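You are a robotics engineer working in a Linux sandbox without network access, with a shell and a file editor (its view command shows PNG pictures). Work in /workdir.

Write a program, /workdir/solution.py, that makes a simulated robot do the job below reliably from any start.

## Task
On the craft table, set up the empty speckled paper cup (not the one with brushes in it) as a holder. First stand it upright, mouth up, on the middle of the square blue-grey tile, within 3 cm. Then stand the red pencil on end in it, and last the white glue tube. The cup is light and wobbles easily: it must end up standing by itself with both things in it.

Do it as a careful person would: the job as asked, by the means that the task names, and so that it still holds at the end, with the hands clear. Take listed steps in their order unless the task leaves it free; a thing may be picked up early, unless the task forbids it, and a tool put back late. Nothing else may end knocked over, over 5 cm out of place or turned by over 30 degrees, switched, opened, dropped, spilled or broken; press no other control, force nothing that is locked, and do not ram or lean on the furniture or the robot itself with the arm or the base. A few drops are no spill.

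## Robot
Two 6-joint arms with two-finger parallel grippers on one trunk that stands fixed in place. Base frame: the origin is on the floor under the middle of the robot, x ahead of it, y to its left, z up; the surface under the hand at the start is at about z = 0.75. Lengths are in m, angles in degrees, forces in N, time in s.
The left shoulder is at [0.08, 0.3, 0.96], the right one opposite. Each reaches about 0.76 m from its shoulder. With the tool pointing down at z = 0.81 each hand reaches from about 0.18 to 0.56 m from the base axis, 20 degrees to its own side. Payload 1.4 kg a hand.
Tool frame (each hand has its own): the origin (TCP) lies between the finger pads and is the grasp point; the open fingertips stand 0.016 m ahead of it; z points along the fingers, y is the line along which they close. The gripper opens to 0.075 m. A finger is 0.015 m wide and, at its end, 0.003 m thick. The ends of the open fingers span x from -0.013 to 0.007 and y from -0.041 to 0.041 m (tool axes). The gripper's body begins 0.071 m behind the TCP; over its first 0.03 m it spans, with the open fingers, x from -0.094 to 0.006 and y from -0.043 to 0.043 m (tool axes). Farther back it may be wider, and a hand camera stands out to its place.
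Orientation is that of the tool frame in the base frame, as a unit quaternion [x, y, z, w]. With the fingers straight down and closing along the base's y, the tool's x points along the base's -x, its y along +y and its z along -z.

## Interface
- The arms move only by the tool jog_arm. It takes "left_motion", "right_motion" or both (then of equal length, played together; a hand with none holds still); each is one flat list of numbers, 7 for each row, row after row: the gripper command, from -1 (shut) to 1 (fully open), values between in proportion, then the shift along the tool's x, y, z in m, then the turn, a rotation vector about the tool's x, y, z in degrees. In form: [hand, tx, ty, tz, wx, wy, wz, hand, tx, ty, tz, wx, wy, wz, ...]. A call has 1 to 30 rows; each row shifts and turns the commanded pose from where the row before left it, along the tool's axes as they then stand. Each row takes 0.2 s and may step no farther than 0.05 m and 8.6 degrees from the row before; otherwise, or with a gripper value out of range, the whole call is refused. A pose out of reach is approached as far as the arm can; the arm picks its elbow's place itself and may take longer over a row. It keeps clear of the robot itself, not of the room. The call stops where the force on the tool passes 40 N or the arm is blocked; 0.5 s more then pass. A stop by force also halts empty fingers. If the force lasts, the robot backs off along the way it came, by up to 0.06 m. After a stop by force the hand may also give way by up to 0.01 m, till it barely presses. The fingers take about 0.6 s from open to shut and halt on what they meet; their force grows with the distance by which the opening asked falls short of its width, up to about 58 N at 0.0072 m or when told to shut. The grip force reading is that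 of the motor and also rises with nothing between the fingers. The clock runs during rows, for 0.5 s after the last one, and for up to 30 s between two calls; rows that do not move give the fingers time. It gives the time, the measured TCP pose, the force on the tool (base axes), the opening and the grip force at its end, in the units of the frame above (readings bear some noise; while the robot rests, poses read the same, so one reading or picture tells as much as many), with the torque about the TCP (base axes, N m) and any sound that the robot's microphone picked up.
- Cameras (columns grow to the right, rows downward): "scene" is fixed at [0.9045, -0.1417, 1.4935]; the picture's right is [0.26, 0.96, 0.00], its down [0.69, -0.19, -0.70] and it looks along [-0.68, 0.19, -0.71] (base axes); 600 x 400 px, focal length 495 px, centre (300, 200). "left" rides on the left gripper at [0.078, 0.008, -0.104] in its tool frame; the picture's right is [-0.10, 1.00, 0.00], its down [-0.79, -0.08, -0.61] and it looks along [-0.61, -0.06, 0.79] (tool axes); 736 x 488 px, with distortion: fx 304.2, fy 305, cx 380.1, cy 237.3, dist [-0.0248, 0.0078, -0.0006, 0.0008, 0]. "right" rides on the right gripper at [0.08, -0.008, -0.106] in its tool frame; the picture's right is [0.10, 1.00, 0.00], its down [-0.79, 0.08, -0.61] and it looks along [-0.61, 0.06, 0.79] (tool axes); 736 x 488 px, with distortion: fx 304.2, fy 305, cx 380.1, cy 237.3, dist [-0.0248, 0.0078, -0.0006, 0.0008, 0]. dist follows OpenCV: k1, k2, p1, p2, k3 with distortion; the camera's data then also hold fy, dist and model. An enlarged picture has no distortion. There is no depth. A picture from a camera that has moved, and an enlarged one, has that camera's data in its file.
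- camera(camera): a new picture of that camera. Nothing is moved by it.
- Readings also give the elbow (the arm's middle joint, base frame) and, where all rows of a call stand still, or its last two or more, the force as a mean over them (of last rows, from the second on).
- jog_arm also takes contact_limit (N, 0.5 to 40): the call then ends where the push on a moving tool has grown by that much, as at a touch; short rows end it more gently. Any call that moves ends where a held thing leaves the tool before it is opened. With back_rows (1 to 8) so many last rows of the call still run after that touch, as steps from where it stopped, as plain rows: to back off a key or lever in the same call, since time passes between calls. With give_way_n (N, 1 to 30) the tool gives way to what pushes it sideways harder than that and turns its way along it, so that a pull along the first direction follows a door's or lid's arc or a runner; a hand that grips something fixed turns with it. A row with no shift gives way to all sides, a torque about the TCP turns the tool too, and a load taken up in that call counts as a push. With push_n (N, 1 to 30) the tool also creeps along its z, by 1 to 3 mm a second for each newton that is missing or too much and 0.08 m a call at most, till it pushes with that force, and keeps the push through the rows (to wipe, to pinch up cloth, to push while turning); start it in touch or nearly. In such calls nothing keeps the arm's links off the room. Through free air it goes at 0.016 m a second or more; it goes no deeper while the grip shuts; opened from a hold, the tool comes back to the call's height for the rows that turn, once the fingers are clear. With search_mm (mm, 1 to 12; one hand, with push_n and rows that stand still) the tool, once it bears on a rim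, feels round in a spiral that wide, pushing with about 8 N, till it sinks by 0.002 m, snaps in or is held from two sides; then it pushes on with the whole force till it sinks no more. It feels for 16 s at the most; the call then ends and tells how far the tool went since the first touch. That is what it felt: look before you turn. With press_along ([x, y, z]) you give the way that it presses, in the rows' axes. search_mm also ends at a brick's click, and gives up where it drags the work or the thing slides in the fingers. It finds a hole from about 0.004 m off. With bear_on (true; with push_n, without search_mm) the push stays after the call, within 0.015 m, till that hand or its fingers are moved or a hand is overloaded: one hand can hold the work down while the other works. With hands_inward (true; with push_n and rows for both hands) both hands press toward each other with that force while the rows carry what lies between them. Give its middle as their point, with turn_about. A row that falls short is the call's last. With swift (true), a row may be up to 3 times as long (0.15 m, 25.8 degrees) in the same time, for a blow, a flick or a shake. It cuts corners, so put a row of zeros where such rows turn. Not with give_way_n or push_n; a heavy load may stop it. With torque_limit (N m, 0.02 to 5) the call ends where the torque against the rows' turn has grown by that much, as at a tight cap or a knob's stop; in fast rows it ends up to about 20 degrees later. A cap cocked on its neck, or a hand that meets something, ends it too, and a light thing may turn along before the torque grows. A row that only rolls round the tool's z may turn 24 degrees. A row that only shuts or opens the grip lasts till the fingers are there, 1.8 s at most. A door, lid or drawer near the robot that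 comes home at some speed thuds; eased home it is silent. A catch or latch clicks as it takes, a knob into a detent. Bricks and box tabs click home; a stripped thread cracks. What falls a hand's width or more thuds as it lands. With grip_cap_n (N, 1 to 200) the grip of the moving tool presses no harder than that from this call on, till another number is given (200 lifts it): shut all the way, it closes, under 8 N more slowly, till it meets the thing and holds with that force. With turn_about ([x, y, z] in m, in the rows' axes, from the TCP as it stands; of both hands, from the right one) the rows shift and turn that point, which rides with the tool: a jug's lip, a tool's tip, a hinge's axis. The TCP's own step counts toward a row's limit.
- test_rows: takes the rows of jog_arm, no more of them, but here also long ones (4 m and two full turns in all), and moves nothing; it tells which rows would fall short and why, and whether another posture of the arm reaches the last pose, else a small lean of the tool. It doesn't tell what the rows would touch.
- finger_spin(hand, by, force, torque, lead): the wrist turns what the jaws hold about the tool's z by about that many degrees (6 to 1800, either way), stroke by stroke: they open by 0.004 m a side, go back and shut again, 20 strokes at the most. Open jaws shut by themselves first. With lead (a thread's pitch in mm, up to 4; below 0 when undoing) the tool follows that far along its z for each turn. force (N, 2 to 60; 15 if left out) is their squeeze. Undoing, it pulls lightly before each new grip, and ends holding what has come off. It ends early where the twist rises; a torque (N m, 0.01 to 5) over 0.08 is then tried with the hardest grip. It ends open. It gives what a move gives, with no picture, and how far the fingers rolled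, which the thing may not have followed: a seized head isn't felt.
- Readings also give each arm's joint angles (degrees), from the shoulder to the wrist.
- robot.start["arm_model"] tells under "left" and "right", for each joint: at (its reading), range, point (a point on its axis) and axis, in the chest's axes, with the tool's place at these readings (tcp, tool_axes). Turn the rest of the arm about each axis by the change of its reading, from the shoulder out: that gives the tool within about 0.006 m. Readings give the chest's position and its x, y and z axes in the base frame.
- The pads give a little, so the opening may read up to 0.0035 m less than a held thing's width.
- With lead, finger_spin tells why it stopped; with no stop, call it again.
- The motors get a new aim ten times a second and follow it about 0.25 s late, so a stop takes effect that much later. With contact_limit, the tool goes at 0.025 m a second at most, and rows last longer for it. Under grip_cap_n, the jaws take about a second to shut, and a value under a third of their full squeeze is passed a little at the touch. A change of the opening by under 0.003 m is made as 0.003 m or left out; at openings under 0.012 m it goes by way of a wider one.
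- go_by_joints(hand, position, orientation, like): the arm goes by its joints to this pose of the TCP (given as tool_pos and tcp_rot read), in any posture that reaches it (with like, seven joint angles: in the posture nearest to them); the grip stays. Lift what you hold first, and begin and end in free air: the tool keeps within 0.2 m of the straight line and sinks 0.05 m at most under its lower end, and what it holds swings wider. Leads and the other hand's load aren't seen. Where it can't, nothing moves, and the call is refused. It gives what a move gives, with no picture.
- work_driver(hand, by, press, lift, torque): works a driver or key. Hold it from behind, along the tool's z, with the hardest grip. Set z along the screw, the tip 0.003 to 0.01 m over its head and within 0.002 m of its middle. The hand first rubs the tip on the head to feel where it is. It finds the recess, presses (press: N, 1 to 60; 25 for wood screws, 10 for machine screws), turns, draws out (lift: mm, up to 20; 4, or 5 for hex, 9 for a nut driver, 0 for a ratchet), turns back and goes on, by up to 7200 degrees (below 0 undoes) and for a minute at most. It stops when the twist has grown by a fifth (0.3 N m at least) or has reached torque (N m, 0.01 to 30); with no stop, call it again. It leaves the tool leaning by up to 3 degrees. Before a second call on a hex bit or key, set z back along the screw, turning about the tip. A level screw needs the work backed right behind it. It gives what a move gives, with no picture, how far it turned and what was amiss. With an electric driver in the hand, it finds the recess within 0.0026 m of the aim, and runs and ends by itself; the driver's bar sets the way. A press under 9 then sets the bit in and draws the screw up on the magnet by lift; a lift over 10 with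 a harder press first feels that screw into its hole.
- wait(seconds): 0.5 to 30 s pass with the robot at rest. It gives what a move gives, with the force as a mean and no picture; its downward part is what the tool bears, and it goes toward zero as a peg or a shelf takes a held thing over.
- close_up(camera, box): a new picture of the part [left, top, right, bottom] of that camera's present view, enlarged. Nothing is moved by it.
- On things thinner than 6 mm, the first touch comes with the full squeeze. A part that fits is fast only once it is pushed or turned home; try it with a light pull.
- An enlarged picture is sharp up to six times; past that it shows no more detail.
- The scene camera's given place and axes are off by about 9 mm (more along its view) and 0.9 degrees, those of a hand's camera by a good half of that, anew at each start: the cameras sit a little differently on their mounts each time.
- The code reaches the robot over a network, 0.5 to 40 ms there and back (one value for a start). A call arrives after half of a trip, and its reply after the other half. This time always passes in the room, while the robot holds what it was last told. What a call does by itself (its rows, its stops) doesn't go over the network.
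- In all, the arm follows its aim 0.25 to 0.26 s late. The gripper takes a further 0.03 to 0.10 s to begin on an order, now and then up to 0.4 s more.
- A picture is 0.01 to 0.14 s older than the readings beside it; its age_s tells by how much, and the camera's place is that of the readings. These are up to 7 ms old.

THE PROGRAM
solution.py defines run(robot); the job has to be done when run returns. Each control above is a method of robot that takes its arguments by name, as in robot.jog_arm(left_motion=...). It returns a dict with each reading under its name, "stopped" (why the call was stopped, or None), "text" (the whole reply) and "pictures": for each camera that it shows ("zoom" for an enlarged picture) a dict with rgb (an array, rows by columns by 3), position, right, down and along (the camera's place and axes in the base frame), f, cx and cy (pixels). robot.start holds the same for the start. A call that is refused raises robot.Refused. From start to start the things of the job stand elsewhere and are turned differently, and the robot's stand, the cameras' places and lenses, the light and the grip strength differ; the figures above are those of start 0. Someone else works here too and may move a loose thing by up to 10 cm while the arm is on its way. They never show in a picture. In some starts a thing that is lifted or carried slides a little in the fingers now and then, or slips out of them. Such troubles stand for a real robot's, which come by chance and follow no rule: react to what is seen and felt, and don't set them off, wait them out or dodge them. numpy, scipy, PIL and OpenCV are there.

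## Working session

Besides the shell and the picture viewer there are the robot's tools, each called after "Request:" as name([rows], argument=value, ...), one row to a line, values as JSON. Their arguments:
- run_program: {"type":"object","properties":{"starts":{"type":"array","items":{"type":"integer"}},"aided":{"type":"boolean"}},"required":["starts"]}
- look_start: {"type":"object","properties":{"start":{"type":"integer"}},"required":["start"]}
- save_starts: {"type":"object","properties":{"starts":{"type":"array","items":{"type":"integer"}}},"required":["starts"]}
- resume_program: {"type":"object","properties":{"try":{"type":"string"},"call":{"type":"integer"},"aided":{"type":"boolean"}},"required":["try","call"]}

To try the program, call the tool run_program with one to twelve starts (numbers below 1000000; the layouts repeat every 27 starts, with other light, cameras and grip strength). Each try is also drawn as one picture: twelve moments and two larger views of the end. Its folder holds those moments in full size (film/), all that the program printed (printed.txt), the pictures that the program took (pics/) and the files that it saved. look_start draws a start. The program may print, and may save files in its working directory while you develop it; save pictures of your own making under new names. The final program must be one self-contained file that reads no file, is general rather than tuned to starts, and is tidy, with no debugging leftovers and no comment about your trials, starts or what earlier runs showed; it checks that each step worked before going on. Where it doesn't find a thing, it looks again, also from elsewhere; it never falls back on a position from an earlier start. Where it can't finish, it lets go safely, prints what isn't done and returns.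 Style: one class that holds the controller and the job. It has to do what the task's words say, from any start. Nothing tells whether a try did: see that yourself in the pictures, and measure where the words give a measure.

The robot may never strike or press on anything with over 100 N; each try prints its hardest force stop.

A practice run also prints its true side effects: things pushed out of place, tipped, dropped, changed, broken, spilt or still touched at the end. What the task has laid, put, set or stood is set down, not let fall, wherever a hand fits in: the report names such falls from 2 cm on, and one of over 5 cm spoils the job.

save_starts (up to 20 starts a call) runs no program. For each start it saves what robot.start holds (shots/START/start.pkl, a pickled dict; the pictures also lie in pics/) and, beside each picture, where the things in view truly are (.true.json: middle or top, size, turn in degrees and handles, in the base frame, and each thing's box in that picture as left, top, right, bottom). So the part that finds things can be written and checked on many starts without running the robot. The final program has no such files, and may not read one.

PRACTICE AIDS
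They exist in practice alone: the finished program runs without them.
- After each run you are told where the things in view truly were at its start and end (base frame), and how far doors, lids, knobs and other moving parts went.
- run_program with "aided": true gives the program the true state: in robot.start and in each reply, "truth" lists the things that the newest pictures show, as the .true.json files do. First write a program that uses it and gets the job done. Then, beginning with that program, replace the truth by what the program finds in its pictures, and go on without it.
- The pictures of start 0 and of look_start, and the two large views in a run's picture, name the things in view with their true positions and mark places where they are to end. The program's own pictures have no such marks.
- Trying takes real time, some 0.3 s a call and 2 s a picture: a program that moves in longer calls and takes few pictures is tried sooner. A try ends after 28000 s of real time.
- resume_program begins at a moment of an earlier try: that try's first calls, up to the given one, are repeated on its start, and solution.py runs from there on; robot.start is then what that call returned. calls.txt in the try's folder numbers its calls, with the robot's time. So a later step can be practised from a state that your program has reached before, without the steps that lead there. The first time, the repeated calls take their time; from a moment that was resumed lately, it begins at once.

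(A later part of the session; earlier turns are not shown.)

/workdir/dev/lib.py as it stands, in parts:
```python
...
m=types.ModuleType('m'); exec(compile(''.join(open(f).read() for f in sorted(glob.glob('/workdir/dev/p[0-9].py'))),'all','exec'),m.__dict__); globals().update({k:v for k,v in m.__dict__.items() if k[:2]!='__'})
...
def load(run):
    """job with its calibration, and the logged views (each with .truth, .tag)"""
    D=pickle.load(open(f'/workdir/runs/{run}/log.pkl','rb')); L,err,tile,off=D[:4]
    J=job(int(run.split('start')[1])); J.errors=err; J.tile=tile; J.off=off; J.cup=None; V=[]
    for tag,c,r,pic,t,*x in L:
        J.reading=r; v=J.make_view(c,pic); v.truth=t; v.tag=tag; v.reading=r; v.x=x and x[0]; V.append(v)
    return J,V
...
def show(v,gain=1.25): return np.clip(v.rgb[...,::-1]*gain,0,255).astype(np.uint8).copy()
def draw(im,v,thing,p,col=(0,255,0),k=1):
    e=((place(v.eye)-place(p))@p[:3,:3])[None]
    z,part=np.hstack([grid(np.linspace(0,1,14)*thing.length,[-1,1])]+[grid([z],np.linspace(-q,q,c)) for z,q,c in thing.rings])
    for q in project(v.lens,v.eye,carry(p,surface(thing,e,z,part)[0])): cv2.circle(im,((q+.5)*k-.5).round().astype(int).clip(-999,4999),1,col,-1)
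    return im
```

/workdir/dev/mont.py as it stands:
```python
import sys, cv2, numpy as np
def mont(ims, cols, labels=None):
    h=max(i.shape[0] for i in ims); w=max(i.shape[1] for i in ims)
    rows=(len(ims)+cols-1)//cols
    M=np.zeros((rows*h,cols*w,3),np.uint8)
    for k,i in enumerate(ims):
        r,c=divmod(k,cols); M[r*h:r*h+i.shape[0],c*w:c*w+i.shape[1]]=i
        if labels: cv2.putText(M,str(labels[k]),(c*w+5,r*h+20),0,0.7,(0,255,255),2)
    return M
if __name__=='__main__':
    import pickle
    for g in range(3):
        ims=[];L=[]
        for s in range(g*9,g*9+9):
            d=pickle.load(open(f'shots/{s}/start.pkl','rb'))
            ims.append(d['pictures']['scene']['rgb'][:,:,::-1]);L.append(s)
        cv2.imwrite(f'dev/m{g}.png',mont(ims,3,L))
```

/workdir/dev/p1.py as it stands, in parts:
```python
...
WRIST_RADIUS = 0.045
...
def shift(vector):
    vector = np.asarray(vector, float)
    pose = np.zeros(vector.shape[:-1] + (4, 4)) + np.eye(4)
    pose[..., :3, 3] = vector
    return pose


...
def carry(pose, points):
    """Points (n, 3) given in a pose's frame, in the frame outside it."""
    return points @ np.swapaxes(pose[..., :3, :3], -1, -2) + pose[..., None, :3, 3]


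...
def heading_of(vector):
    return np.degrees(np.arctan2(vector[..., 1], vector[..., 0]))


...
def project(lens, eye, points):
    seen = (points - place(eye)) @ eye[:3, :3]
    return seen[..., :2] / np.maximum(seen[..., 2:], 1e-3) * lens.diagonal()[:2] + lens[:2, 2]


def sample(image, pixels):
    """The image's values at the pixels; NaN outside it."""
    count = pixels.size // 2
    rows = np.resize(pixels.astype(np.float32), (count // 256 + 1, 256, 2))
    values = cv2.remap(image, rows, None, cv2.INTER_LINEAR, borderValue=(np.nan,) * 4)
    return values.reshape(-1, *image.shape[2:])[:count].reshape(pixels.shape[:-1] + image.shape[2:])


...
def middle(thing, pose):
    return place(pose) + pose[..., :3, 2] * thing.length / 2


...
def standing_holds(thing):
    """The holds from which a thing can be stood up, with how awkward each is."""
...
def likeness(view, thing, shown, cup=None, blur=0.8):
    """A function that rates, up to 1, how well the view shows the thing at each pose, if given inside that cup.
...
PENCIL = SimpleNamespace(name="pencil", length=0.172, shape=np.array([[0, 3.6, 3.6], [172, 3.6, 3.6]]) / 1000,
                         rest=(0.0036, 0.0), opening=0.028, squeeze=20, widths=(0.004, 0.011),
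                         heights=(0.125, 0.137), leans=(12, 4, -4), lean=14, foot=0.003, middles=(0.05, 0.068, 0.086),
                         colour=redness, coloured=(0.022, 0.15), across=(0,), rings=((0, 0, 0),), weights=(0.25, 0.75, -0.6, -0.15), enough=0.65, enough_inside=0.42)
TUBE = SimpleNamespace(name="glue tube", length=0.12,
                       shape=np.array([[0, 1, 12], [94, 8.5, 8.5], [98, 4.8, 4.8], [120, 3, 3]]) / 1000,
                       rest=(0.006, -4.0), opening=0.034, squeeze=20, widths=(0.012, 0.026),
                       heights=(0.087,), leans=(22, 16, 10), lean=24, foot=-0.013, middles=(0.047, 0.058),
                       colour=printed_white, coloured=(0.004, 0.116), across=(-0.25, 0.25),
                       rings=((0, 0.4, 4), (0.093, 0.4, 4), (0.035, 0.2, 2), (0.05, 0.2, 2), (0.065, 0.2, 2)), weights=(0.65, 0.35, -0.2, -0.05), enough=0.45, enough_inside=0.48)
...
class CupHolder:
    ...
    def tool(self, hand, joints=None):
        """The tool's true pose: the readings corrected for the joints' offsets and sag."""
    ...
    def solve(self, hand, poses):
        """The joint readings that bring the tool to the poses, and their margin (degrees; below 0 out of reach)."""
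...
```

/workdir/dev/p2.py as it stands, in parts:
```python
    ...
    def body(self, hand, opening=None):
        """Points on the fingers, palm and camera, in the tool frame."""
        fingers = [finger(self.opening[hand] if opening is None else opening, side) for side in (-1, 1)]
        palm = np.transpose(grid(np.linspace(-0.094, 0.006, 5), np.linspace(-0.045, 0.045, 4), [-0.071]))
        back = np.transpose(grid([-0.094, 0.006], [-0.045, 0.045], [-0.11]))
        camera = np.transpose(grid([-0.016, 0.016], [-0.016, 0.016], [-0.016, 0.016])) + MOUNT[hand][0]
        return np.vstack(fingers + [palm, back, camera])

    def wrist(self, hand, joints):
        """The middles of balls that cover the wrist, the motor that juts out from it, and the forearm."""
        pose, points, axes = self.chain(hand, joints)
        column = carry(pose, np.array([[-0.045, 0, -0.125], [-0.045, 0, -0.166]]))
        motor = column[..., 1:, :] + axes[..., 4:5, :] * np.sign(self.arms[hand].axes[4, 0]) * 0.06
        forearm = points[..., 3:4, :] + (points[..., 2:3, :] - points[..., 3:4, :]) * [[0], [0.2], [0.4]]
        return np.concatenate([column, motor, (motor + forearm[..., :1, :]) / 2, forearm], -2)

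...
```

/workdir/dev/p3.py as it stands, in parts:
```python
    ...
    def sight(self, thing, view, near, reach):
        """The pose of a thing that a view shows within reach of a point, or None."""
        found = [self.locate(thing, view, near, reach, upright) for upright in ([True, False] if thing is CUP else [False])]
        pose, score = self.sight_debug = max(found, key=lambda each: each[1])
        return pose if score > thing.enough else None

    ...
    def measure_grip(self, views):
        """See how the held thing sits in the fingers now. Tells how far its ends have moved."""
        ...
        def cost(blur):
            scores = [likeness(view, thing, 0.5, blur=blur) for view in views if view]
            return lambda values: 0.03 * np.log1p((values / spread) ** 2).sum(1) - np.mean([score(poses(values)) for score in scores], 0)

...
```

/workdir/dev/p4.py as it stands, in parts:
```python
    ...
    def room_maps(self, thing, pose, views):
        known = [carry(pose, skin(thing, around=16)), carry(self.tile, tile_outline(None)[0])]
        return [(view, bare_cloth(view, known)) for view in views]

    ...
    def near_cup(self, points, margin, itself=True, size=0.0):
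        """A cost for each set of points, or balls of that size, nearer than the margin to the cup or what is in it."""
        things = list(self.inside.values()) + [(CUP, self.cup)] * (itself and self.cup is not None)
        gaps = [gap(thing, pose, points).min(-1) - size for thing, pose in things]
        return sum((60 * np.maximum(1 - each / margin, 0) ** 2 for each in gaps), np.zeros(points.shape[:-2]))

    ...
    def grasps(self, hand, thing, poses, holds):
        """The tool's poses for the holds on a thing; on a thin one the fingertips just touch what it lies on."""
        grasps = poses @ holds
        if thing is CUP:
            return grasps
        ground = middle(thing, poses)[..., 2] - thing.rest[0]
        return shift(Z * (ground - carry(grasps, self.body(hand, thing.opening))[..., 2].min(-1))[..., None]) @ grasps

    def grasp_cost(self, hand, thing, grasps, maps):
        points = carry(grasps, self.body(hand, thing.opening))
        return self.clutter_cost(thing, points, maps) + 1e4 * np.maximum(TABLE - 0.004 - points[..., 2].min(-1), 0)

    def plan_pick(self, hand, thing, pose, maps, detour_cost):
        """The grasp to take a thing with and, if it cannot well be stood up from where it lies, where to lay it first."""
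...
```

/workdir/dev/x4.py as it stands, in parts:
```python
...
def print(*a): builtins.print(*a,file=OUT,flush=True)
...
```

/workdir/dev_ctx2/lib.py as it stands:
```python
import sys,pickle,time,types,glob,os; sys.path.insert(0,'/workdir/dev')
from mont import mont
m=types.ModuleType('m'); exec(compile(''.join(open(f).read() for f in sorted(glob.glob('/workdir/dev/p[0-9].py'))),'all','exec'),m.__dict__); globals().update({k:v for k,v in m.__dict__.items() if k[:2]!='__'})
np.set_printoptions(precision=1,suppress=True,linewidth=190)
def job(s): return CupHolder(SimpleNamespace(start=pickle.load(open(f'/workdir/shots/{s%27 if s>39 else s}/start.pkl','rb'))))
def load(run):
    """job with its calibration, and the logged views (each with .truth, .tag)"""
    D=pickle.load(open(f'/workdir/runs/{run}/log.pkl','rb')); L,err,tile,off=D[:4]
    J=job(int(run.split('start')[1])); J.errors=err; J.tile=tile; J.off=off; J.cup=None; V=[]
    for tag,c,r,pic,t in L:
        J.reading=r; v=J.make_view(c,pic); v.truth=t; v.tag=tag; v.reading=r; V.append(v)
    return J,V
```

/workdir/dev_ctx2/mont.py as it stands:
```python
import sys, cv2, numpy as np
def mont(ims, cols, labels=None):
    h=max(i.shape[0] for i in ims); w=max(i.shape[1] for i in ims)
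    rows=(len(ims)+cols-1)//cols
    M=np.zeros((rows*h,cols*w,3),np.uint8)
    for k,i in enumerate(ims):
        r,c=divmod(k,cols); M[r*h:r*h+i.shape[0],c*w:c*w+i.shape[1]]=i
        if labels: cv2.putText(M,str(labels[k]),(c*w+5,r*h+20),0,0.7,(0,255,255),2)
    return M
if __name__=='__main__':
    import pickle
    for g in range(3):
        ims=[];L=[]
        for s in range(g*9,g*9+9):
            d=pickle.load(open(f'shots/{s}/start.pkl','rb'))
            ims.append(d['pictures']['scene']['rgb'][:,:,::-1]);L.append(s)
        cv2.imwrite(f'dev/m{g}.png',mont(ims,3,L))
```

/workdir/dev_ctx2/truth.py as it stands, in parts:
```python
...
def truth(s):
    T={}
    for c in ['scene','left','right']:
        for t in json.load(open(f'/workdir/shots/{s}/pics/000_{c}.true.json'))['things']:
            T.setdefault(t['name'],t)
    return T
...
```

```bash
cd /workdir; for s in 1 2 6 7 25; do echo "== $s"; grep -v -E "found pap|again pap" runs/013_start$s/out.txt; done
```

```text
== 1
cal 0.51 [2.  1.1 0. ]
 plan l 0.1 [  0.  38. 108.] [ 77.  -7. -64.]
 took 0.0051 [-8  3  1]
 bring [  9.2 779.1   0. ]
  18 grip 0.56 [ -4.   1.   4.   0. -17.  -2.  -4.] [-1  0  0]
  22 in pen 0.09  glu 0.25  cup [ 4. -1. -0.]
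24 found pen 0.90 [385 197 754] [-8  1  0]
 plan l 0.0 [-11.  -0.  44.] [98.  0. 21.]
 again pen 0.95 [-1. -0.  0.]
 took 0.0062 [-9 -3 -1]
  28 grip 0.83 [ 0.  2. -1. -0. -0.  1.  1.] [-1 -1 -2]
 entry [ 2. -2. -0. -1. 64. -0.] 0.0 pen [444 -19 845] y142 t75
  32 in pen 0.90 [-3  2  2] glu 0.26  cup [ 4. -1. -0.]
34 found glu 0.57 [ 440 -149  756] [-3 -3  0]
 plan r 16.9 [-11.   0.  48.] [100.   0.   0.] [ 380. -149.  756.] -7.0
 again glu 0.68 [-0. -0.  0.]
 took 0.0203 [-4 -5  1]
 bring [  1.5 776.8   0. ]
37 found glu 0.60 [ 384 -149  756] [-1 -2  0]
 plan r 9.0 [-10.   0.  91.] [ 96.   0. -28.]
 again glu 0.70 [-3. -1.  0.]
 took 0.0168 [-4 -4  2]
  41 grip 0.43 [ 1.  1. -4. -0.  2. -1. -0.] [-5 -6  6]
 entry [-16.  -6.  18.  -8.  55.   1.] 6.1 glu [432  13 815] y-60 t20
  45 in pen 0.90 [-3  2  3] glu 0.55 [-1 -1  6] cup [ 3. -1. -0.]
Done: the cup stands on the tile with the pencil and the glue tube in it.
pap [424   0 812] y-95 t0 pen [444 -18 845] y142 t75 glu [432  13 815] y-60 t20
== 2
cal 0.4 [1.7 1.8 0. ]
 plan l 0.4 [  0.  38. 108.] [ 77.  -7. -64.]
 took 0.0056 [-3  3  1]
 bring [ 11.3 781.2   0. ]
  15 grip 0.60 [-2.  1.  2. -0. -5. -1. -3.] [ 1  0 -1]
  19 in pen 0.11  glu 0.23  cup [ 1.  0. -0.]
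21 found pen 0.89 [385 129 754] [1 3 0]
 plan l 2.2 [-11.  -0.  44.] [98.  0. 21.]
 again pen 0.92 [1. 3. 0.]
 took 0.006 [3 3 1]
  25 grip 0.87 [-0.  2.  1. -0. -1.  1.  5.] [ 2 -1  3]
 entry [ 2. -2. -0. -0. 63. -0.] 0.0 pen [371 -46 845] y-45 t73
  29 in pen 0.81 [ 2 -2  2] glu 0.26  cup [ 1. -1. -0.]
32 found glu 0.58 [ 443 -150  756] [ 0 -4  0]
 plan r 18.8 [-11.   0.  45.] [97.  0. 26.] [ 383. -170.  756.] 43.0
 again glu 0.67 [-3.  2.  0.]
 took 0.0198 [-3 -2  1]
 bring [  0.7 775.9   0. ]
35 found glu 0.57 [ 385 -170  756] [-1 -2  0]
 plan r 6.0 [-10.   0.  92.] [ 93.   0. -37.]
 again glu 0.64 [-5. -0.  0.]
Trouble: the right arm did not get where it was sent: stopped in row 4 (right hand): the held thing left the tool; the commanded pose is now the measured one.
  40 in pen 0.80 [ 2 -1  1] glu 0.28  cup [ 2. -1. -0.]
42 found glu 0.57 [ 386 -168  756] [-4 -5  0]
 plan r 6.9 [-10.   0.  92.] [ 93.   0. -37.]
 again glu 0.67 [0. 2. 0.]
 took 0.0164 [-5  0  1]
  46 grip 0.44 [-0. -2.  2.  0. -1. -1. -2.] [0 0 3]
 entry [-17.  -3.   7. -27.  45.   0.] 3.2 glu [358 -23 811] y-82 t30
  50 in pen 0.71 [ 1 -2  1] glu 0.69 [2 1 7] cup [ 2. -1. -0.]
Done: the cup stands on the tile with the pencil and the glue tube in it.
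pap [355 -24 812] y-105 t0 pen [371 -46 845] y-48 t73 glu [358 -23 811] y-82 t30
== 6
cal 0.94 [ 0.6 -0.7  0. ]
 plan l 0.2 [  0.  38. 108.] [ 77.  -7. -64.]
 took 0.0056 [-6  8  0]
 bring [  5.9 778.    0. ]
  15 grip 0.53 [-2.  1.  5. -1. -4. -2. -3.] [0 0 0]
  19 in pen 0.10  glu 0.25  cup [ 0.  1. -0.]
21 found pen 0.91 [430 174 754] [-1  3  0]
 plan l 3.4 [-11.  -0.  45.] [100.   0.   7.]
 again pen 0.92 [ 2. -2.  0.]
 took 0.0062 [-65  30   1]
  25 grip 0.54 [  0.   2.   5.   0.  -2.   0. -34.] [ -2   5 -26]
  27 grip 0.59 [ 0.  0.  2.  0.  3. -0. -0.] [ -3   5 -27]
 entry [ 2.  2. 15. -0. 71.  0.] 3.8 pen [337   2 846] y-60 t98
  31 in pen 0.82 [ 3 -2  3] glu 0.27  cup [ 0.  1. -0.]
36 found glu 0.54 [ 389 -100  756] [-2 -3  0]
 plan r 23.4 [-10.   0.  91.] [ 96.   0. -28.]
 again glu 0.66 [-2.  0.  0.]
 took 0.0163 [-4  0  1]
  40 grip 0.49 [ 1. -1. -1. -1. -6.  1. -3.] [0 0 1]
 entry [-12. -11.   4.  -7.  47.  -2.] 0.8 glu [325  28 813] y-42 t25
  44 in pen 0.75 [ 4 -4  3] glu 0.66 [2 2 7] cup [ 0.  1. -0.]
Done: the cup stands on the tile with the pencil and the glue tube in it.
pap [317  24 812] y-113 t0 pen [334   0 846] y-75 t99 glu [325  28 813] y-42 t25
== 7
cal 0.68 [ 2.3 -0.5  0. ]
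 plan l 1.0 [  0.  38. 108.] [ 85.  -6. -53.]
 took 0.0068 [-2  1  1]
 bring [  8.1 781.2   0. ]
  15 grip 0.56 [-0.  2.  0.  1. -3. -1.  1.] [ 0 -1  2]
  19 in pen 0.09  glu 0.26  cup [ 5. -1. -0.]
21 found pen 0.90 [437 152 754] [2 2 0]
 plan l 1.3 [-11.   0. 127.] [100.   0.  -7.]
 again pen 0.91 [-0. -0.  0.]
 took 0.0061 [1 0 0]
  25 grip 0.91 [-0.  1.  2. -0. -0.  0. -3.] [ 1 -2  5]
 entry [ 2. -2.  0. -0. 72.  0.] 0.0 pen [452 -64 845] y-41 t73
  29 in pen 0.82 [ 2 -2  3] glu 0.24  cup [ 6. -1. -0.]
31 found glu 0.54 [ 492 -201  756] [-1 -4  0]
 plan r 44.5 [-11.   2.  48.] [ 98. -17.   0.] [ 452. -241.  756.] 54.0
 again glu 0.66 [-4.  0.  0.]
 took 0.0194 [-5 -2  1]
 bring [  2.4 776.6   0. ]
34 found glu 0.54 [ 455 -243  756] [-4 -5  0]
 plan r 10.9 [-10.   0.  91.] [ 96.   0. -28.]
 again glu 0.66 [-2. -0.  0.]
 took 0.0167 [-7 -4  1]
  38 grip 0.43 [-1. -1. -3. -1. -2.  1. -1.] [-3 -3  4]
 entry [-15.  -7.  10.   4.  51.   0.] 2.0 glu [440 -37 814] y-60 t23
  42 in pen 0.78 [ 3 -3  2] glu 0.61 [ 1 -2  6] cup [ 6. -2. -0.]
Done: the cup stands on the tile with the pencil and the glue tube in it.
pap [432 -46 812] y-102 t0 pen [454 -63 846] y-40 t74 glu [440 -37 814] y-60 t23
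== 25
cal 0.76 [-1.5  1.7  0. ]
 plan l 0.0 [  0.  38. 108.] [ 77.  -7. -64.]
 took 0.0058 [-3  0  0]
 bring [  3.3 778.6   0. ]
  19 grip 0.58 [-1.  0.  1. -0. -1. -1. -0.] [-2 -1  1]
  23 in pen 0.10  glu 0.23  cup [ 3. -0. -0.]
25 found pen 0.90 [327 191 754] [-3  1  0]
 plan l 0.0 [-11.   0. 128.] [ 98.   0. -21.]
 again pen 0.95 [-3. -0.  0.]
 took 0.0061 [-6  0 -1]
  29 grip 0.88 [-1. -0.  0. -0.  2.  0. -4.] [-1 -1 -4]
 entry [ 2. -2.  0. -1. 66. -1.] 0.0 pen [375  22 846] y139 t76
  33 in pen 0.90 [-2  3  2] glu 0.28  cup [ 3. -0. -0.]
35 found glu 0.59 [ 389 -148  756] [-1 -3  0]
 plan r 17.1 [-11.   2.  48.] [ 98. -17.   0.] [ 329. -168.  756.] 43.0
 again glu 0.67 [-3. -1.  0.]
 took 0.0194 [-5 -4  1]
 bring [  1.3 776.9   0. ]
38 found glu 0.59 [ 331 -164  756] [-2 -2  0]
 plan r 4.9 [-10.   0.  92.] [ 93.   0. -37.]
 again glu 0.68 [-3. -1.  0.]
 took 0.0162 [-4 -3  1]
  42 grip 0.49 [-0.  1.  1.  0.  2. -1. -0.] [ 1 -1  4]
 entry [-16.  -7.  11. -12.  48.   0.] 3.0 glu [361  51 814] y-53 t22
  46 in pen 0.88 [-2  2  3] glu 0.57 [0 1 6] cup [ 3.  0. -0.]
Done: the cup stands on the tile with the pencil and the glue tube in it.
pap [353  40 812] y-96 t0 pen [371  18 846] y122 t75 glu [361  51 814] y-53 t22
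```

```bash
cd /workdir; grep -E " (pre|held) " runs/013_start6/trace.txt | awk '$2==22 || $2==23' | sed 's/pap \[[^]]*\] y[-0-9]* t[0-9]*//; s/glu .*t86//' | cut -c1-200; echo; awk '$2==36' runs/013_start2/trace.txt | sed 's/pap \[[^]]*\] y[-0-9]* t[0-9]*//;s/pen \[[^]]*\] y[-0-9]* t[0-9]*//' | cut -c1-200; cat runs/013_start6/printed.txt runs/013_start2/printed.txt
```

```text
61 22 pre 163.9 l 3 [466 154 794] 0.0284 [1.0, 0.1, 1.5]  pen [489 134 754] y-24 t0   
62 22 pre 164.6 l 1 [468 155 792] 0.0284 [0.7, -0.2, 0.3]  pen [489 134 754] y-24 t0   
63 22 pre 165.8 l 3 [471 153 782] 0.0284 [-0.8, -0.1, 1.8]  pen [489 134 754] y-24 t0   
64 22 pre 166.5 l 1 [468 155 777] 0.0284 [2.0, 0.2, 1.0]  pen [489 134 754] y-24 t0   
65 22 pre 167.8 l 4 [466 154 766] 0.0284 [-3.1, 1.4, 1.4]  pen [489 134 754] y-24 t0   
66 22 pre 169.3 l 5 [466 154 763] 0.0284 [1.6, -1.2, 4.2]  pen [489 134 754] y-24 t0   
67 22 pre 171.9 l 3 [468 156 764] 0.0062 [4.9, -1.8, 4.6]  pen [496 144 754] y-25 t113   
68 22 pre 173.4 l 5 [463 159 771] 0.0062 [-4.8, 1.4, -1.7]  pen [491 146 760] y-26 t113   
69 22 pre 174.7 l 4 [467 156 792] 0.0062 [-0.6, 0.9, -2.7]  pen [495 143 781] y-26 t113   
70 22 held 178.2 r 14 [ 230  -89 1055] 0.0143 [2.2, 1.6, 4.5]  pen [495 143 782] y-26 t113   
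72 23 held 185.5 l 30 [ 451   54 1014] 0.0062 [6.2, -2.7, 3.7]  pen [ 471   38 1018] y-36 t110   
73 23 held 189.2 l 16 [ 332    8 1051] 0.0062 [3.3, -2.4, 1.8]  pen [ 343   -6 1067] y-50 t96   

129 36 pre 319.0 r 3 [ 402 -148  794] 0.0338 [1.5, 0.2, 1.3]   glu [ 385 -169  756] y-46 t86  
130 36 pre 320.2 r 3 [ 404 -149  778] 0.0338 [-1.5, -0.7, 1.3]   glu [ 385 -169  756] y-46 t86  
131 36 pre 321.5 r 4 [ 402 -148  768] 0.0338 [1.7, 1.1, 2.2]   glu [ 385 -169  756] y-46 t86  
132 36 pre 323.1 r 5 [ 403 -148  768] 0.0338 [0.9, 0.9, 4.6]   glu [ 385 -169  756] y-46 t86  
133 36 pre 325.6 r 3 [ 404 -149  768] 0.0166 [-2.6, -2.1, 4.3]   glu [ 386 -171  756] y-47 t86  
134 36 pre 327.2 r 5 [ 397 -153  773] 0.0166 [0.2, -1.1, -2.7]   glu [ 379 -174  761] y-47 t88  
135 36 pre 329.3 r 4 [ 404 -149  798] 0.0008 [0.5, 0.3, 0.4]   glu [ 388 -165  756] y-48 t86 stopped in row 4 (right hand): the held thing left the tool; the commanded pose is now the measured one 
136 36 pre 330.6 r 3 [ 404 -149  798] 0.0338 [0.7, 0.4, -0.1]   glu [ 388 -165  756] y-48 t86  
137 36 pre 335.9 r 23 [ 380 -305  940] 0.0338 [3.4, 0.5, -0.3]   glu [ 388 -165  756] y-48 t86  
```

```bash
cd /workdir; awk '$2==27 || $2==25' runs/013_start6/trace.txt | sed 's/pap \[[^]]*\] y[-0-9]* t[0-9]*//; s/glu .*t86//' | cut -c1-200 | head -24; cat > dev/t16.py <<'E'
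from lib import *
J,V=load('013_start6')
ims=[]
for i in (20,21,23,24,25,26):
    v=V[i]; im=show(v)
    if v.x['held']:
        J.reading=v.reading; draw(im,v,PENCIL,J.tool('left')@np.linalg.inv(v.x['held'][2]))
    ims.append(cv2.resize(im,None,fx=.7,fy=.7,interpolation=cv2.INTER_AREA))
cv2.imwrite('m0.png',mont(ims,3,[f'{i} {V[i].tag} {V[i].camera}' for i in (20,21,23,24,25,26)]))
E
cd dev; python t16.py
```

```text
76 25 held 191.1 l 2 [ 326   15 1022] 0.0062 [-1.5, 2.7, 1.2]  pen [ 339    1 1037] y-44 t96   
79 27 held 193.9 l 4 [325  18 992] 0.0062 [-0.3, -2.2, 3.0]  pen [ 337    2 1008] y-49 t96   
80 27 held 194.6 l 1 [325  17 993] 0.0062 [0.0, -2.2, 1.5]  pen [ 337    2 1009] y-50 t96   
81 27 held 197.3 l 11 [326  18 916] 0.0062 [-0.3, -0.9, 3.0]  pen [340   1 932] y-51 t96   
82 27 held 198.1 l 1 [326  18 914] 0.0062 [-0.7, 0.0, 3.3]  pen [340   2 930] y-50 t96   
83 27 held 201.0 l 12 [327  19 874] 0.0062 [0.5, -1.7, 2.6]  pen [342   2 889] y-50 t96   
84 27 held 201.8 l 1 [325  19 873] 0.0062 [-0.2, 0.6, 3.8]  pen [341   3 887] y-50 t96   
85 27 held 203.1 l 3 [325  18 873] 0.0142 [-0.4, 0.0, 2.1]  pen [337   3 846] y-59 t98   
86 27 held 205.6 l 10 [287  59 892] 0.0142 [0.0, 0.2, -0.9]  pen [337   2 846] y-60 t98   
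87 27 held 209.0 r 14 [ 382 -298  944] 0.0143 [-4.1, 1.0, -2.1]  pen [337   2 846] y-60 t98   
88 27 held 215.6 l 30 [378 290 934] 0.0142 [0.0, -1.8, -0.3]  pen [337   2 846] y-60 t98   
89 27 held 216.3 l 1 [373 300 942] 0.0142 [-2.4, -0.5, -1.0]  pen [337   2 846] y-60 t98   
```

View /workdir/dev/m0.png

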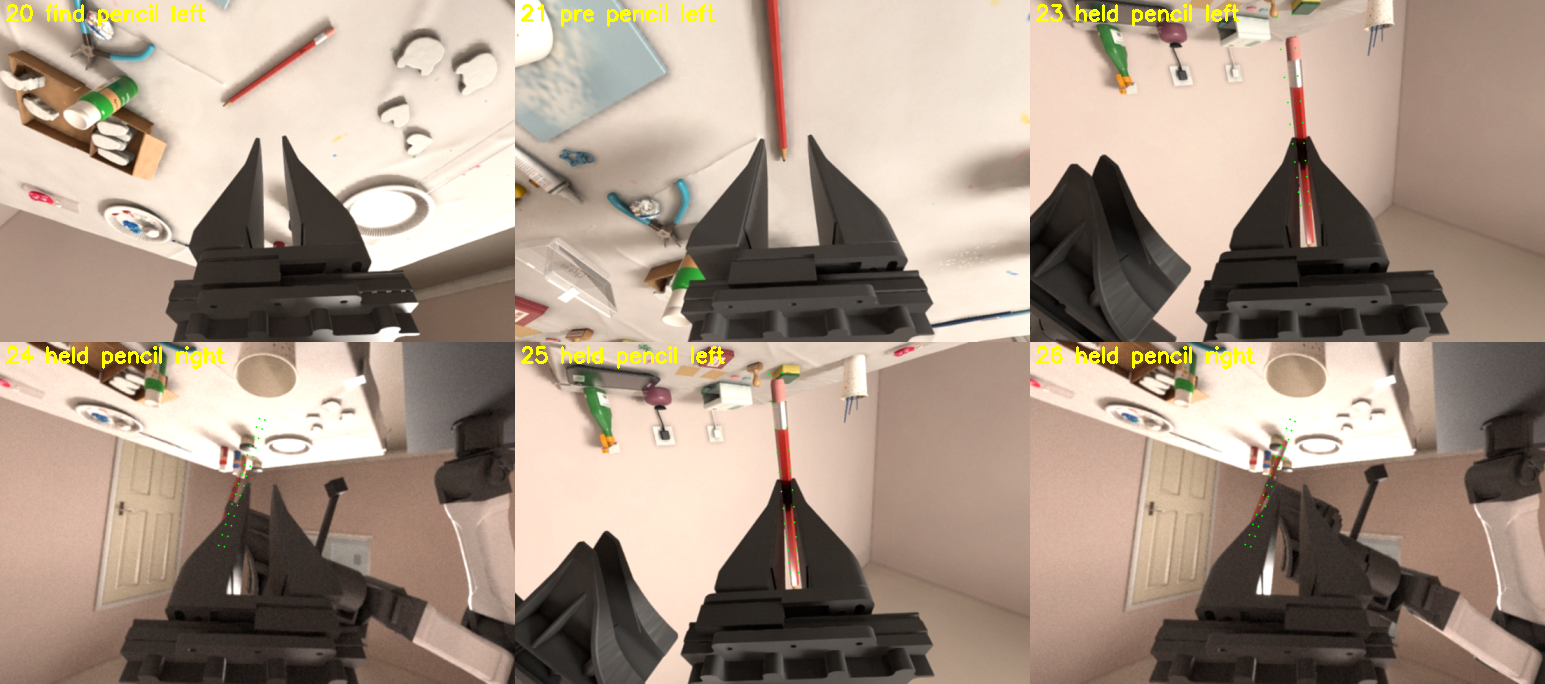

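```bash
cd /workdir; awk '$1>=56 && $1<=61' runs/013_start6/trace.txt | sed 's/pap \[[^]]*\] y[-0-9]* t[0-9]*//; s/glu .*t86//' | cut -c1-200; cat > dev/t17.py <<'E'
from lib import *
import lib,sys
orig=lib.m.likeness
for run in sys.argv[1:]:
    J,V=load(run)
    for i,v in enumerate(V[:-1]):
        w=V[i+1]
        if v.x['held'] and w.x['held'] and v.camera==v.x['held'][0] and w.camera!=v.camera and v.x['held'][1]!='paper cup':
            h,n,g=v.x['held']; thing={t.name:t for t in (PENCIL,TUBE)}[n]; out=[]
            for shown in (.5,.35,.25,.15):
                lib.m.likeness=lambda view,t,s,cup=None,blur=.8: orig(view,t,shown,cup,blur)
                J.reading=w.reading; J.held=SimpleNamespace(hand=h,thing=thing,grip=g.copy()); J.measure_grip([v,w])
                t=v.truth.get(n) or w.truth.get(n)
                p=J.tool(h)@np.linalg.inv(J.held.grip)
                out.append(f"{-J.grip_debug[1]:.2f} r{J.grip_debug[0][4]*57:.0f} {((middle(thing,p)-J.off-t['centre'])*1e3).round().astype(int)}")
            print(run[4:],i,n[:3],*out,sep=' | ')
E
cd dev; python t17.py 013_start6 013_start1 013_start2 013_start7 013_start25 012_start25
```

```text
57 20 find 156.7 l 25 [407 183 941] 0.0144 [0.9, -0.1, 1.2]  pen [430 171 754] y-25 t0   
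59 21 pre 162.4 l 21 [470 158 815] 0.0284 [5.4, -2.7, 0.8]  pen [452 157 754] y-24 t0   
61 22 pre 163.9 l 3 [466 154 794] 0.0284 [1.0, 0.1, 1.5]  pen [489 134 754] y-24 t0   
start6 | 23 | pen | 0.54 r-2 [ -2   5 -26] | 0.61 r-3 [ -2   5 -16] | 0.83 r-4 [1 2 6] | 0.83 r-6 [-1  4  6]
start6 | 25 | pen | 0.59 r3 [ -3   5 -27] | 0.71 r3 [ 4 -1  5] | 0.86 r-4 [0 2 8] | 0.86 r-3 [0 3 8]
start6 | 38 | glu | 0.49 r-6 [0 0 1] | 0.52 r-5 [1 0 1] | 0.52 r-5 [1 0 1] | 0.52 r-5 [1 0 1]
start1 | 26 | pen | 0.83 r-0 [-1 -1 -2] | 0.84 r0 [ -3   1 -15] | 0.84 r0 [ -3   1 -15] | 0.84 r0 [ -3   1 -15]
start1 | 39 | glu | 0.43 r2 [-5 -6  6] | 0.46 r-1 [ 1 -2  2] | 0.52 r-3 [ 2 -2  2] | 0.52 r-3 [ 1 -2  2]
start2 | 23 | pen | 0.87 r-1 [ 2 -1  3] | 0.89 r-1 [ 2 -1  3] | 0.89 r-1 [ 2 -1  4] | 0.89 r-1 [ 2 -1  4]
start2 | 44 | glu | 0.44 r-1 [0 0 3] | 0.46 r-1 [ 0 -1  3] | 0.46 r-1 [ 0 -1  3] | 0.46 r-1 [ 0 -1  3]
start7 | 23 | pen | 0.91 r-0 [ 1 -2  5] | 0.93 r-0 [ 1 -2  5] | 0.93 r-0 [ 1 -2  5] | 0.93 r-0 [ 1 -2  5]
start7 | 36 | glu | 0.43 r-2 [-3 -3  4] | 0.50 r-1 [-2 -2  1] | 0.58 r-4 [-2 -2  3] | 0.58 r-4 [-2 -2  3]
start25 | 27 | pen | 0.88 r2 [-1 -1 -4] | 0.90 r1 [-1 -1 -5] | 0.90 r2 [-1 -1 -5] | 0.90 r-0 [-1 -1 -5]
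start25 | 40 | glu | 0.49 r2 [ 1 -1  4] | 0.54 r2 [ 1 -1  4] | 0.54 r2 [ 1 -1  4] | 0.53 r2 [ 1 -1  4]
start25 | 31 | pen | 0.88 r-1 [-1 -2 -4] | 0.88 r-1 [-1 -2 -4] | 0.88 r-1 [-1 -2 -4] | 0.88 r-1 [-1 -2 -4]
start25 | 44 | glu | 0.39 r1 [ 1 -1  4] | 0.44 r1 [ 1 -1  4] | 0.44 r1 [ 1 -1  4] | 0.42 r1 [ 2 -1  4]
start25 | 61 | glu | 0.41 r4 [-1 -3  6] | 0.43 r-2 [ 5  0 13] | 0.42 r-2 [ 4  0 13] | 0.42 r-2 [ 4  0 13]
start25 | 85 | glu | 0.52 r1 [ 1 -2  4] | 0.53 r1 [ 2 -1  4] | 0.53 r1 [ 2 -1  4] | 0.54 r0 [ 1 -2  4]
```

```bash
cd /workdir; cat > dev/t16.py <<'E'
from lib import *
import lib
orig=lib.m.likeness
J,V=load('013_start1')
ims=[]
for i in (26,27):
    v=V[i]; im=cv2.resize(show(v),None,fx=2,fy=2,interpolation=cv2.INTER_CUBIC)
    for shown,col in ((.5,(0,255,0)),(.25,(255,0,0))):
        lib.m.likeness=lambda view,t,s,cup=None,blur=.8: orig(view,t,shown,cup,blur)
        J.reading=v.reading; J.held=SimpleNamespace(hand='left',thing=PENCIL,grip=v.x['held'][2].copy()); J.measure_grip(V[26:28])
        p=J.tool('left')@np.linalg.inv(J.held.grip)
        for q in project(v.lens,v.eye,carry(p,np.outer([0,.022,.15,.172],Z))): cv2.circle(im,((q+.5)*2).round().astype(int).clip(-999,4999),9,col,1)
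        print(i,shown,orig(v,PENCIL,shown)(p[None]))
    px=project(v.lens,v.eye,carry(p,np.outer(np.arange(-.02,.2,.005),Z))); print(sample(v.red+v.hidden,px).round(2)*100)
    ims.append(im[:700,400:1100])
cv2.imwrite('m0.png',np.hstack(ims))
E
cd dev; python t16.py
```

```text
26 0.5 [0.9]
26 0.25 [0.9]
[nan nan nan nan nan nan nan nan nan nan nan nan nan 54. 57. 51. 44. 48. 53. 56. 59. 65. 78. 84. 85. 78. 79. 83. nan nan nan nan nan nan nan nan nan nan nan nan nan nan nan nan]
27 0.5 [0.8]
27 0.25 [0.8]
[nan nan nan nan nan nan nan nan nan nan nan nan nan nan nan nan 72. 72. 73. 72. 74. 74. 75. 73. 75. 74. 78. 79. 83. 83. 84. 82. 81. 33. 24. 17.  1.  1. -0. -1. -0. -0. -0.  6.]
```

View /workdir/dev/m0.png

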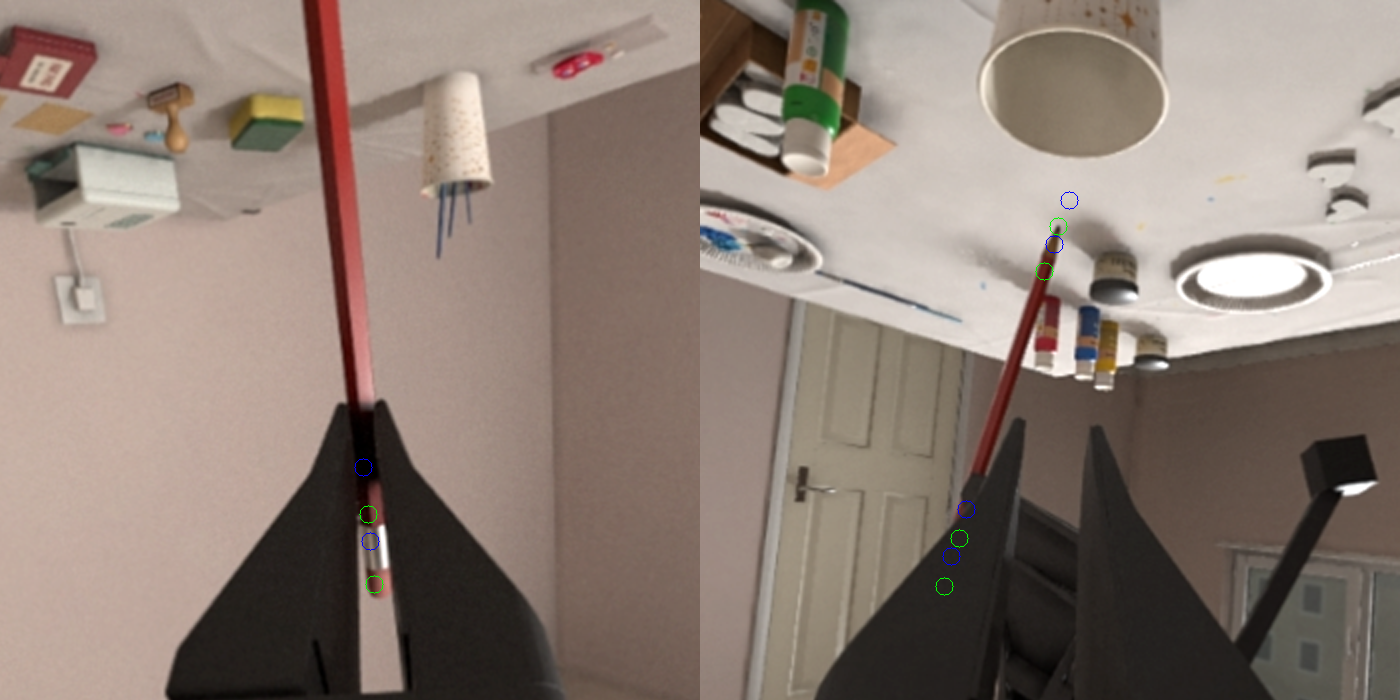

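```bash
cd /workdir; cat > dev/ed.py <<'E'
def sub(f,a,b,n=1):
    f='/workdir/dev/'+f; s=open(f).read(); assert s.count(a)>=1,(f,a); assert n==0 or s.count(a)==n,(f,a,s.count(a)); open(f,'w').write(s.replace(a,b))
E
cd dev; python - <<'E'
from ed import sub
sub('p1.py','coloured=(0.022, 0.15)','coloured=(0.016, 0.156)')
sub('p3.py','scores = [likeness(view, thing, 0.5, blur=blur) for view in views if view]','scores = [likeness(view, thing, 0.28 if thing is PENCIL else 0.45, blur=blur) for view in views if view]')
E
sed -i 's/for shown in (.5,.35,.25,.15)/for shown in (.45,.28,.2)/' t17.py; python t17.py 013_start6 013_start1 013_start2 013_start7 013_start25 012_start25 012_start19 011_start1 011_start10| grep pen; sed -n 1,40p t8.py
```

```text
start6 | 23 | pen | 0.53 r-2 [ -2   5 -26] | 0.70 r-7 [ 0  3 12] | 0.84 r-2 [ 2  0 11]
start6 | 25 | pen | 0.56 r2 [  0   3 -11] | 0.76 r4 [ 6 -3 10] | 0.84 r-2 [ 1  1 12]
start1 | 26 | pen | 0.85 r1 [-1 -1  0] | 0.85 r1 [-1 -1  0] | 0.85 r1 [-1 -1  0]
start2 | 23 | pen | 0.86 r-0 [ 3 -2  8] | 0.89 r0 [ 4 -3  8] | 0.89 r-0 [ 3 -2  8]
start7 | 23 | pen | 0.90 r-0 [ 2 -3 11] | 0.93 r-1 [ 2 -2 11] | 0.93 r-1 [ 2 -2 11]
start25 | 27 | pen | 0.87 r2 [ 2 -3  3] | 0.90 r1 [ 1 -2  3] | 0.90 r1 [ 1 -2  3]
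start25 | 31 | pen | 0.86 r-1 [ 0 -3  1] | 0.87 r-1 [ 0 -3  0] | 0.87 r-1 [ 0 -3  0]
start19 | 23 | pen | 0.88 r-0 [ 4  3 10] | 0.92 r-0 [ 4  3 10] | 0.92 r-0 [ 4  3 10]
start1 | 22 | pen | 0.86 r0 [-3 -1 -8] | 0.86 r-0 [-3 -1 -8] | 0.86 r-0 [-3 -1 -8]
start10 | 26 | pen | 0.77 r0 [-2 -6 11] | 0.77 r-0 [-2 -5 11] | 0.77 r-0 [-2 -5 11]
from lib import *
import collections
R=collections.defaultdict(list)
for run in sys.argv[1:]:
    J,V=load(run)
    for i,v in enumerate(V):
        if v.tag.split()[0] not in('find','pre') or v.camera=='scene': continue
        thing=[t for t in(CUP,PENCIL,TUBE) if t.name in v.tag][0]
        if thing.name not in v.truth: continue
        tp=true(J,thing,v); pre='pre' in v.tag
        p,s=J.locate(thing,v,middle(thing,tp),.03 if pre else .35,thing is CUP,.5 if pre else .95)
        d=(middle(thing,p)-middle(thing,tp))@tp[:3,:3]*1e3; a=0 if thing is CUP else (heading_of(p[:3,2])-heading_of(tp[:3,2])+180)%360-180
        if thing is PENCIL: a=(a+90)%180-90
        hid=v.hidden.copy(); mask=np.zeros(hid.shape,np.uint8); cv2.fillConvexPoly(mask,cv2.convexHull(project(v.lens,v.eye,carry(tp,skin(thing)*[1.6,1.6,1])).clip(-999,1999).astype(np.int32)),1)
        v.hidden=np.where(cv2.dilate(mask,np.ones((15,15),np.uint8)),np.nan,hid).astype(np.float32)
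        f=J.locate(thing,v,middle(thing,tp),.35,thing is CUP)[1]
        if np.linalg.norm(d)>12 or abs(a)>5: print('BAD',run,i,v.tag,round(s,2),d,round(a))
        else: R[thing.name,pre].append([s*100,f*100,*d,a])
for k,r in R.items():
    r=np.array(r); print(k,len(r),'score',r[:,0].min().round(),np.median(r[:,0]).round(),'false',np.median(r[:,1]).round(),r[:,1].max().round(),'err',r[:,2:].mean(0),r[:,2:].std(0))
```

```bash
cd /workdir/dev; python - <<'E'
from ed import sub
sub('p1.py','coloured=(0.016, 0.156)','coloured=(0.0195, 0.1525)')
sub('p3.py','0.28 if thing is PENCIL else 0.45','0.25 if thing is PENCIL else 0.45')
E
sed -i 's/for shown in (.45,.28,.2)/for shown in (.25,)/' t17.py; python t17.py 013_start6 013_start1 013_start2 013_start7 013_start25 012_start25 012_start19 011_start1 011_start10| grep pen; python t8.py 013_start6 013_start1 013_start2 013_start7 013_start25
```

```text
start6 | 23 | pen | 0.84 r-4 [0 2 8]
start6 | 25 | pen | 0.87 r-2 [1 2 9]
start1 | 26 | pen | 0.84 r1 [-1 -1 -2]
start2 | 23 | pen | 0.90 r-0 [ 3 -2  6]
start7 | 23 | pen | 0.93 r-1 [ 1 -2  8]
start25 | 27 | pen | 0.90 r2 [ 0 -1 -2]
start25 | 31 | pen | 0.89 r-1 [-1 -2 -2]
start19 | 23 | pen | 0.92 r-0 [3 3 7]
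start1 | 22 | pen | 0.88 r-0 [-3 -1 -4]
start10 | 26 | pen | 0.78 r1 [-2 -5  8]
BAD 013_start6 12 pre paper cup 0.38 [-10.3  12.1   0. ] 0
BAD 013_start6 21 pre pencil 0.92 [ -0.    6.7 -34.2] -2
BAD 013_start6 31 find glue tube 0.35 [-11.6  75.5 -81.4] -9
BAD 013_start6 33 find glue tube 0.48 [ 0.2 13.   0.5] 0
BAD 013_start2 29 find glue tube 0.37 [ -6.2  42.8 -90.9] -7
BAD 013_start25 10 find paper cup 0.23 [-178.1  -13.3    6. ] 0
BAD 013_start25 12 find paper cup 0.27 [-133.9 -159.1    0. ] 0
('paper cup', False) 47 score 28.0 63.0 false 24.0 31.0 err [-0.5  0.8  0.   0. ] [1.5 1.9 0.  0. ]
('pencil', False) 10 score 91.0 92.0 false 14.0 19.0 err [ 0.   1.   3.7 -0.8] [0.  2.5 3.2 0.4]
('glue tube', False) 21 score 44.0 55.0 false 37.0 45.0 err [-0.2 -3.1 -4.2 -0.2] [0.2 2.2 2.5 0.6]
('glue tube', True) 10 score 64.0 67.0 false 31.0 32.0 err [-0.3 -1.2 -6.8 -0.1] [0.1 2.3 1.4 0.7]
('paper cup', True) 4 score 42.0 48.0 false 14.0 15.0 err [-3.5  4.1  0.   0. ] [1.6 2.2 0.  0. ]
('pencil', True) 4 score 92.0 93.0 false 11.0 13.0 err [ 0.   1.   5.  -1.1] [0.  2.4 5.3 0.1]
```

```bash
cd /workdir/dev; cat > t18.py <<'E'
from lib import *
import sys
for run in sys.argv[1:]:
    J,V=load(run)
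    i=[k for k,v in enumerate(V) if v.tag=='pre glue tube'][0]-1
    v=V[i]; J.cup=v.x['cup']; J.inside={'pencil':(PENCIL,v.x['inside']['pencil'])}; J.reading=v.reading
    pose=J.sight(TUBE,v,np.array(v.truth['glue tube']['centre']),.05); maps=J.room_maps(TUBE,pose,V[i-1:i+1])
    h='right'
    def parts(pose,hold):
        g=J.grasps(h,TUBE,pose,hold); pts=carry(g,J.body(h,TUBE.opening)); q,mar=J.solve(h,np.stack([g,shift(Z*.05)@g]))
        return f"clutter {J.grasp_cost(h,TUBE,g,maps)-J.near_cup(pts,.025):.1f} hand {J.near_cup(pts,.025):.1f} wrist {3*J.near_cup(J.wrist(h,q),.03,size=WRIST_RADIUS).max():.1f} margin {mar.min():.0f}"
    p=J.plan_pick(h,TUBE,pose,maps,3)
    print(run,round(p.cost,1),'first:',parts(pose,p.hold))
    if p.spot is not None:
        print('   spot',(middle(TUBE,p.spot)*1e3).round(),heading_of(p.spot[:3,2]).round(),parts(p.spot,p.hold))
        for H in standing_holds(TUBE)[0][::3]: print('   then',parts(p.spot,H))
    for H in standing_holds(TUBE)[0][::3]: print('   direct',parts(pose,H))
    ims=[]
    for view,b in maps:
        im=show(view); im[b<1]//=3; ims.append(im)
    cv2.imwrite('m0.png',np.hstack(ims))
E
python t18.py 013_start6 013_start7
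```

```text
013_start6 23.4 first: clutter 22.4 hand 0.0 wrist 0.0 margin 12
   direct clutter 23.2 hand 0.0 wrist 0.0 margin 1
   direct clutter 22.4 hand 0.0 wrist 0.0 margin 12
   direct clutter 21.7 hand 0.0 wrist 0.0 margin 22
013_start7 45.1 first: clutter 7.3 hand 0.0 wrist 0.0 margin 23
   spot [ 452. -241.  756.] 54.0 clutter 6.0 hand 0.0 wrist 0.0 margin 46
   then clutter 9.5 hand 0.0 wrist 0.1 margin -1
   then clutter 8.8 hand 0.0 wrist 0.0 margin 8
   then clutter 8.2 hand 0.0 wrist 0.0 margin 17
   direct clutter 24.3 hand 0.0 wrist 0.0 margin -1
   direct clutter 23.3 hand 0.0 wrist 0.0 margin -1
   direct clutter 22.5 hand 0.0 wrist 0.0 margin -1
```

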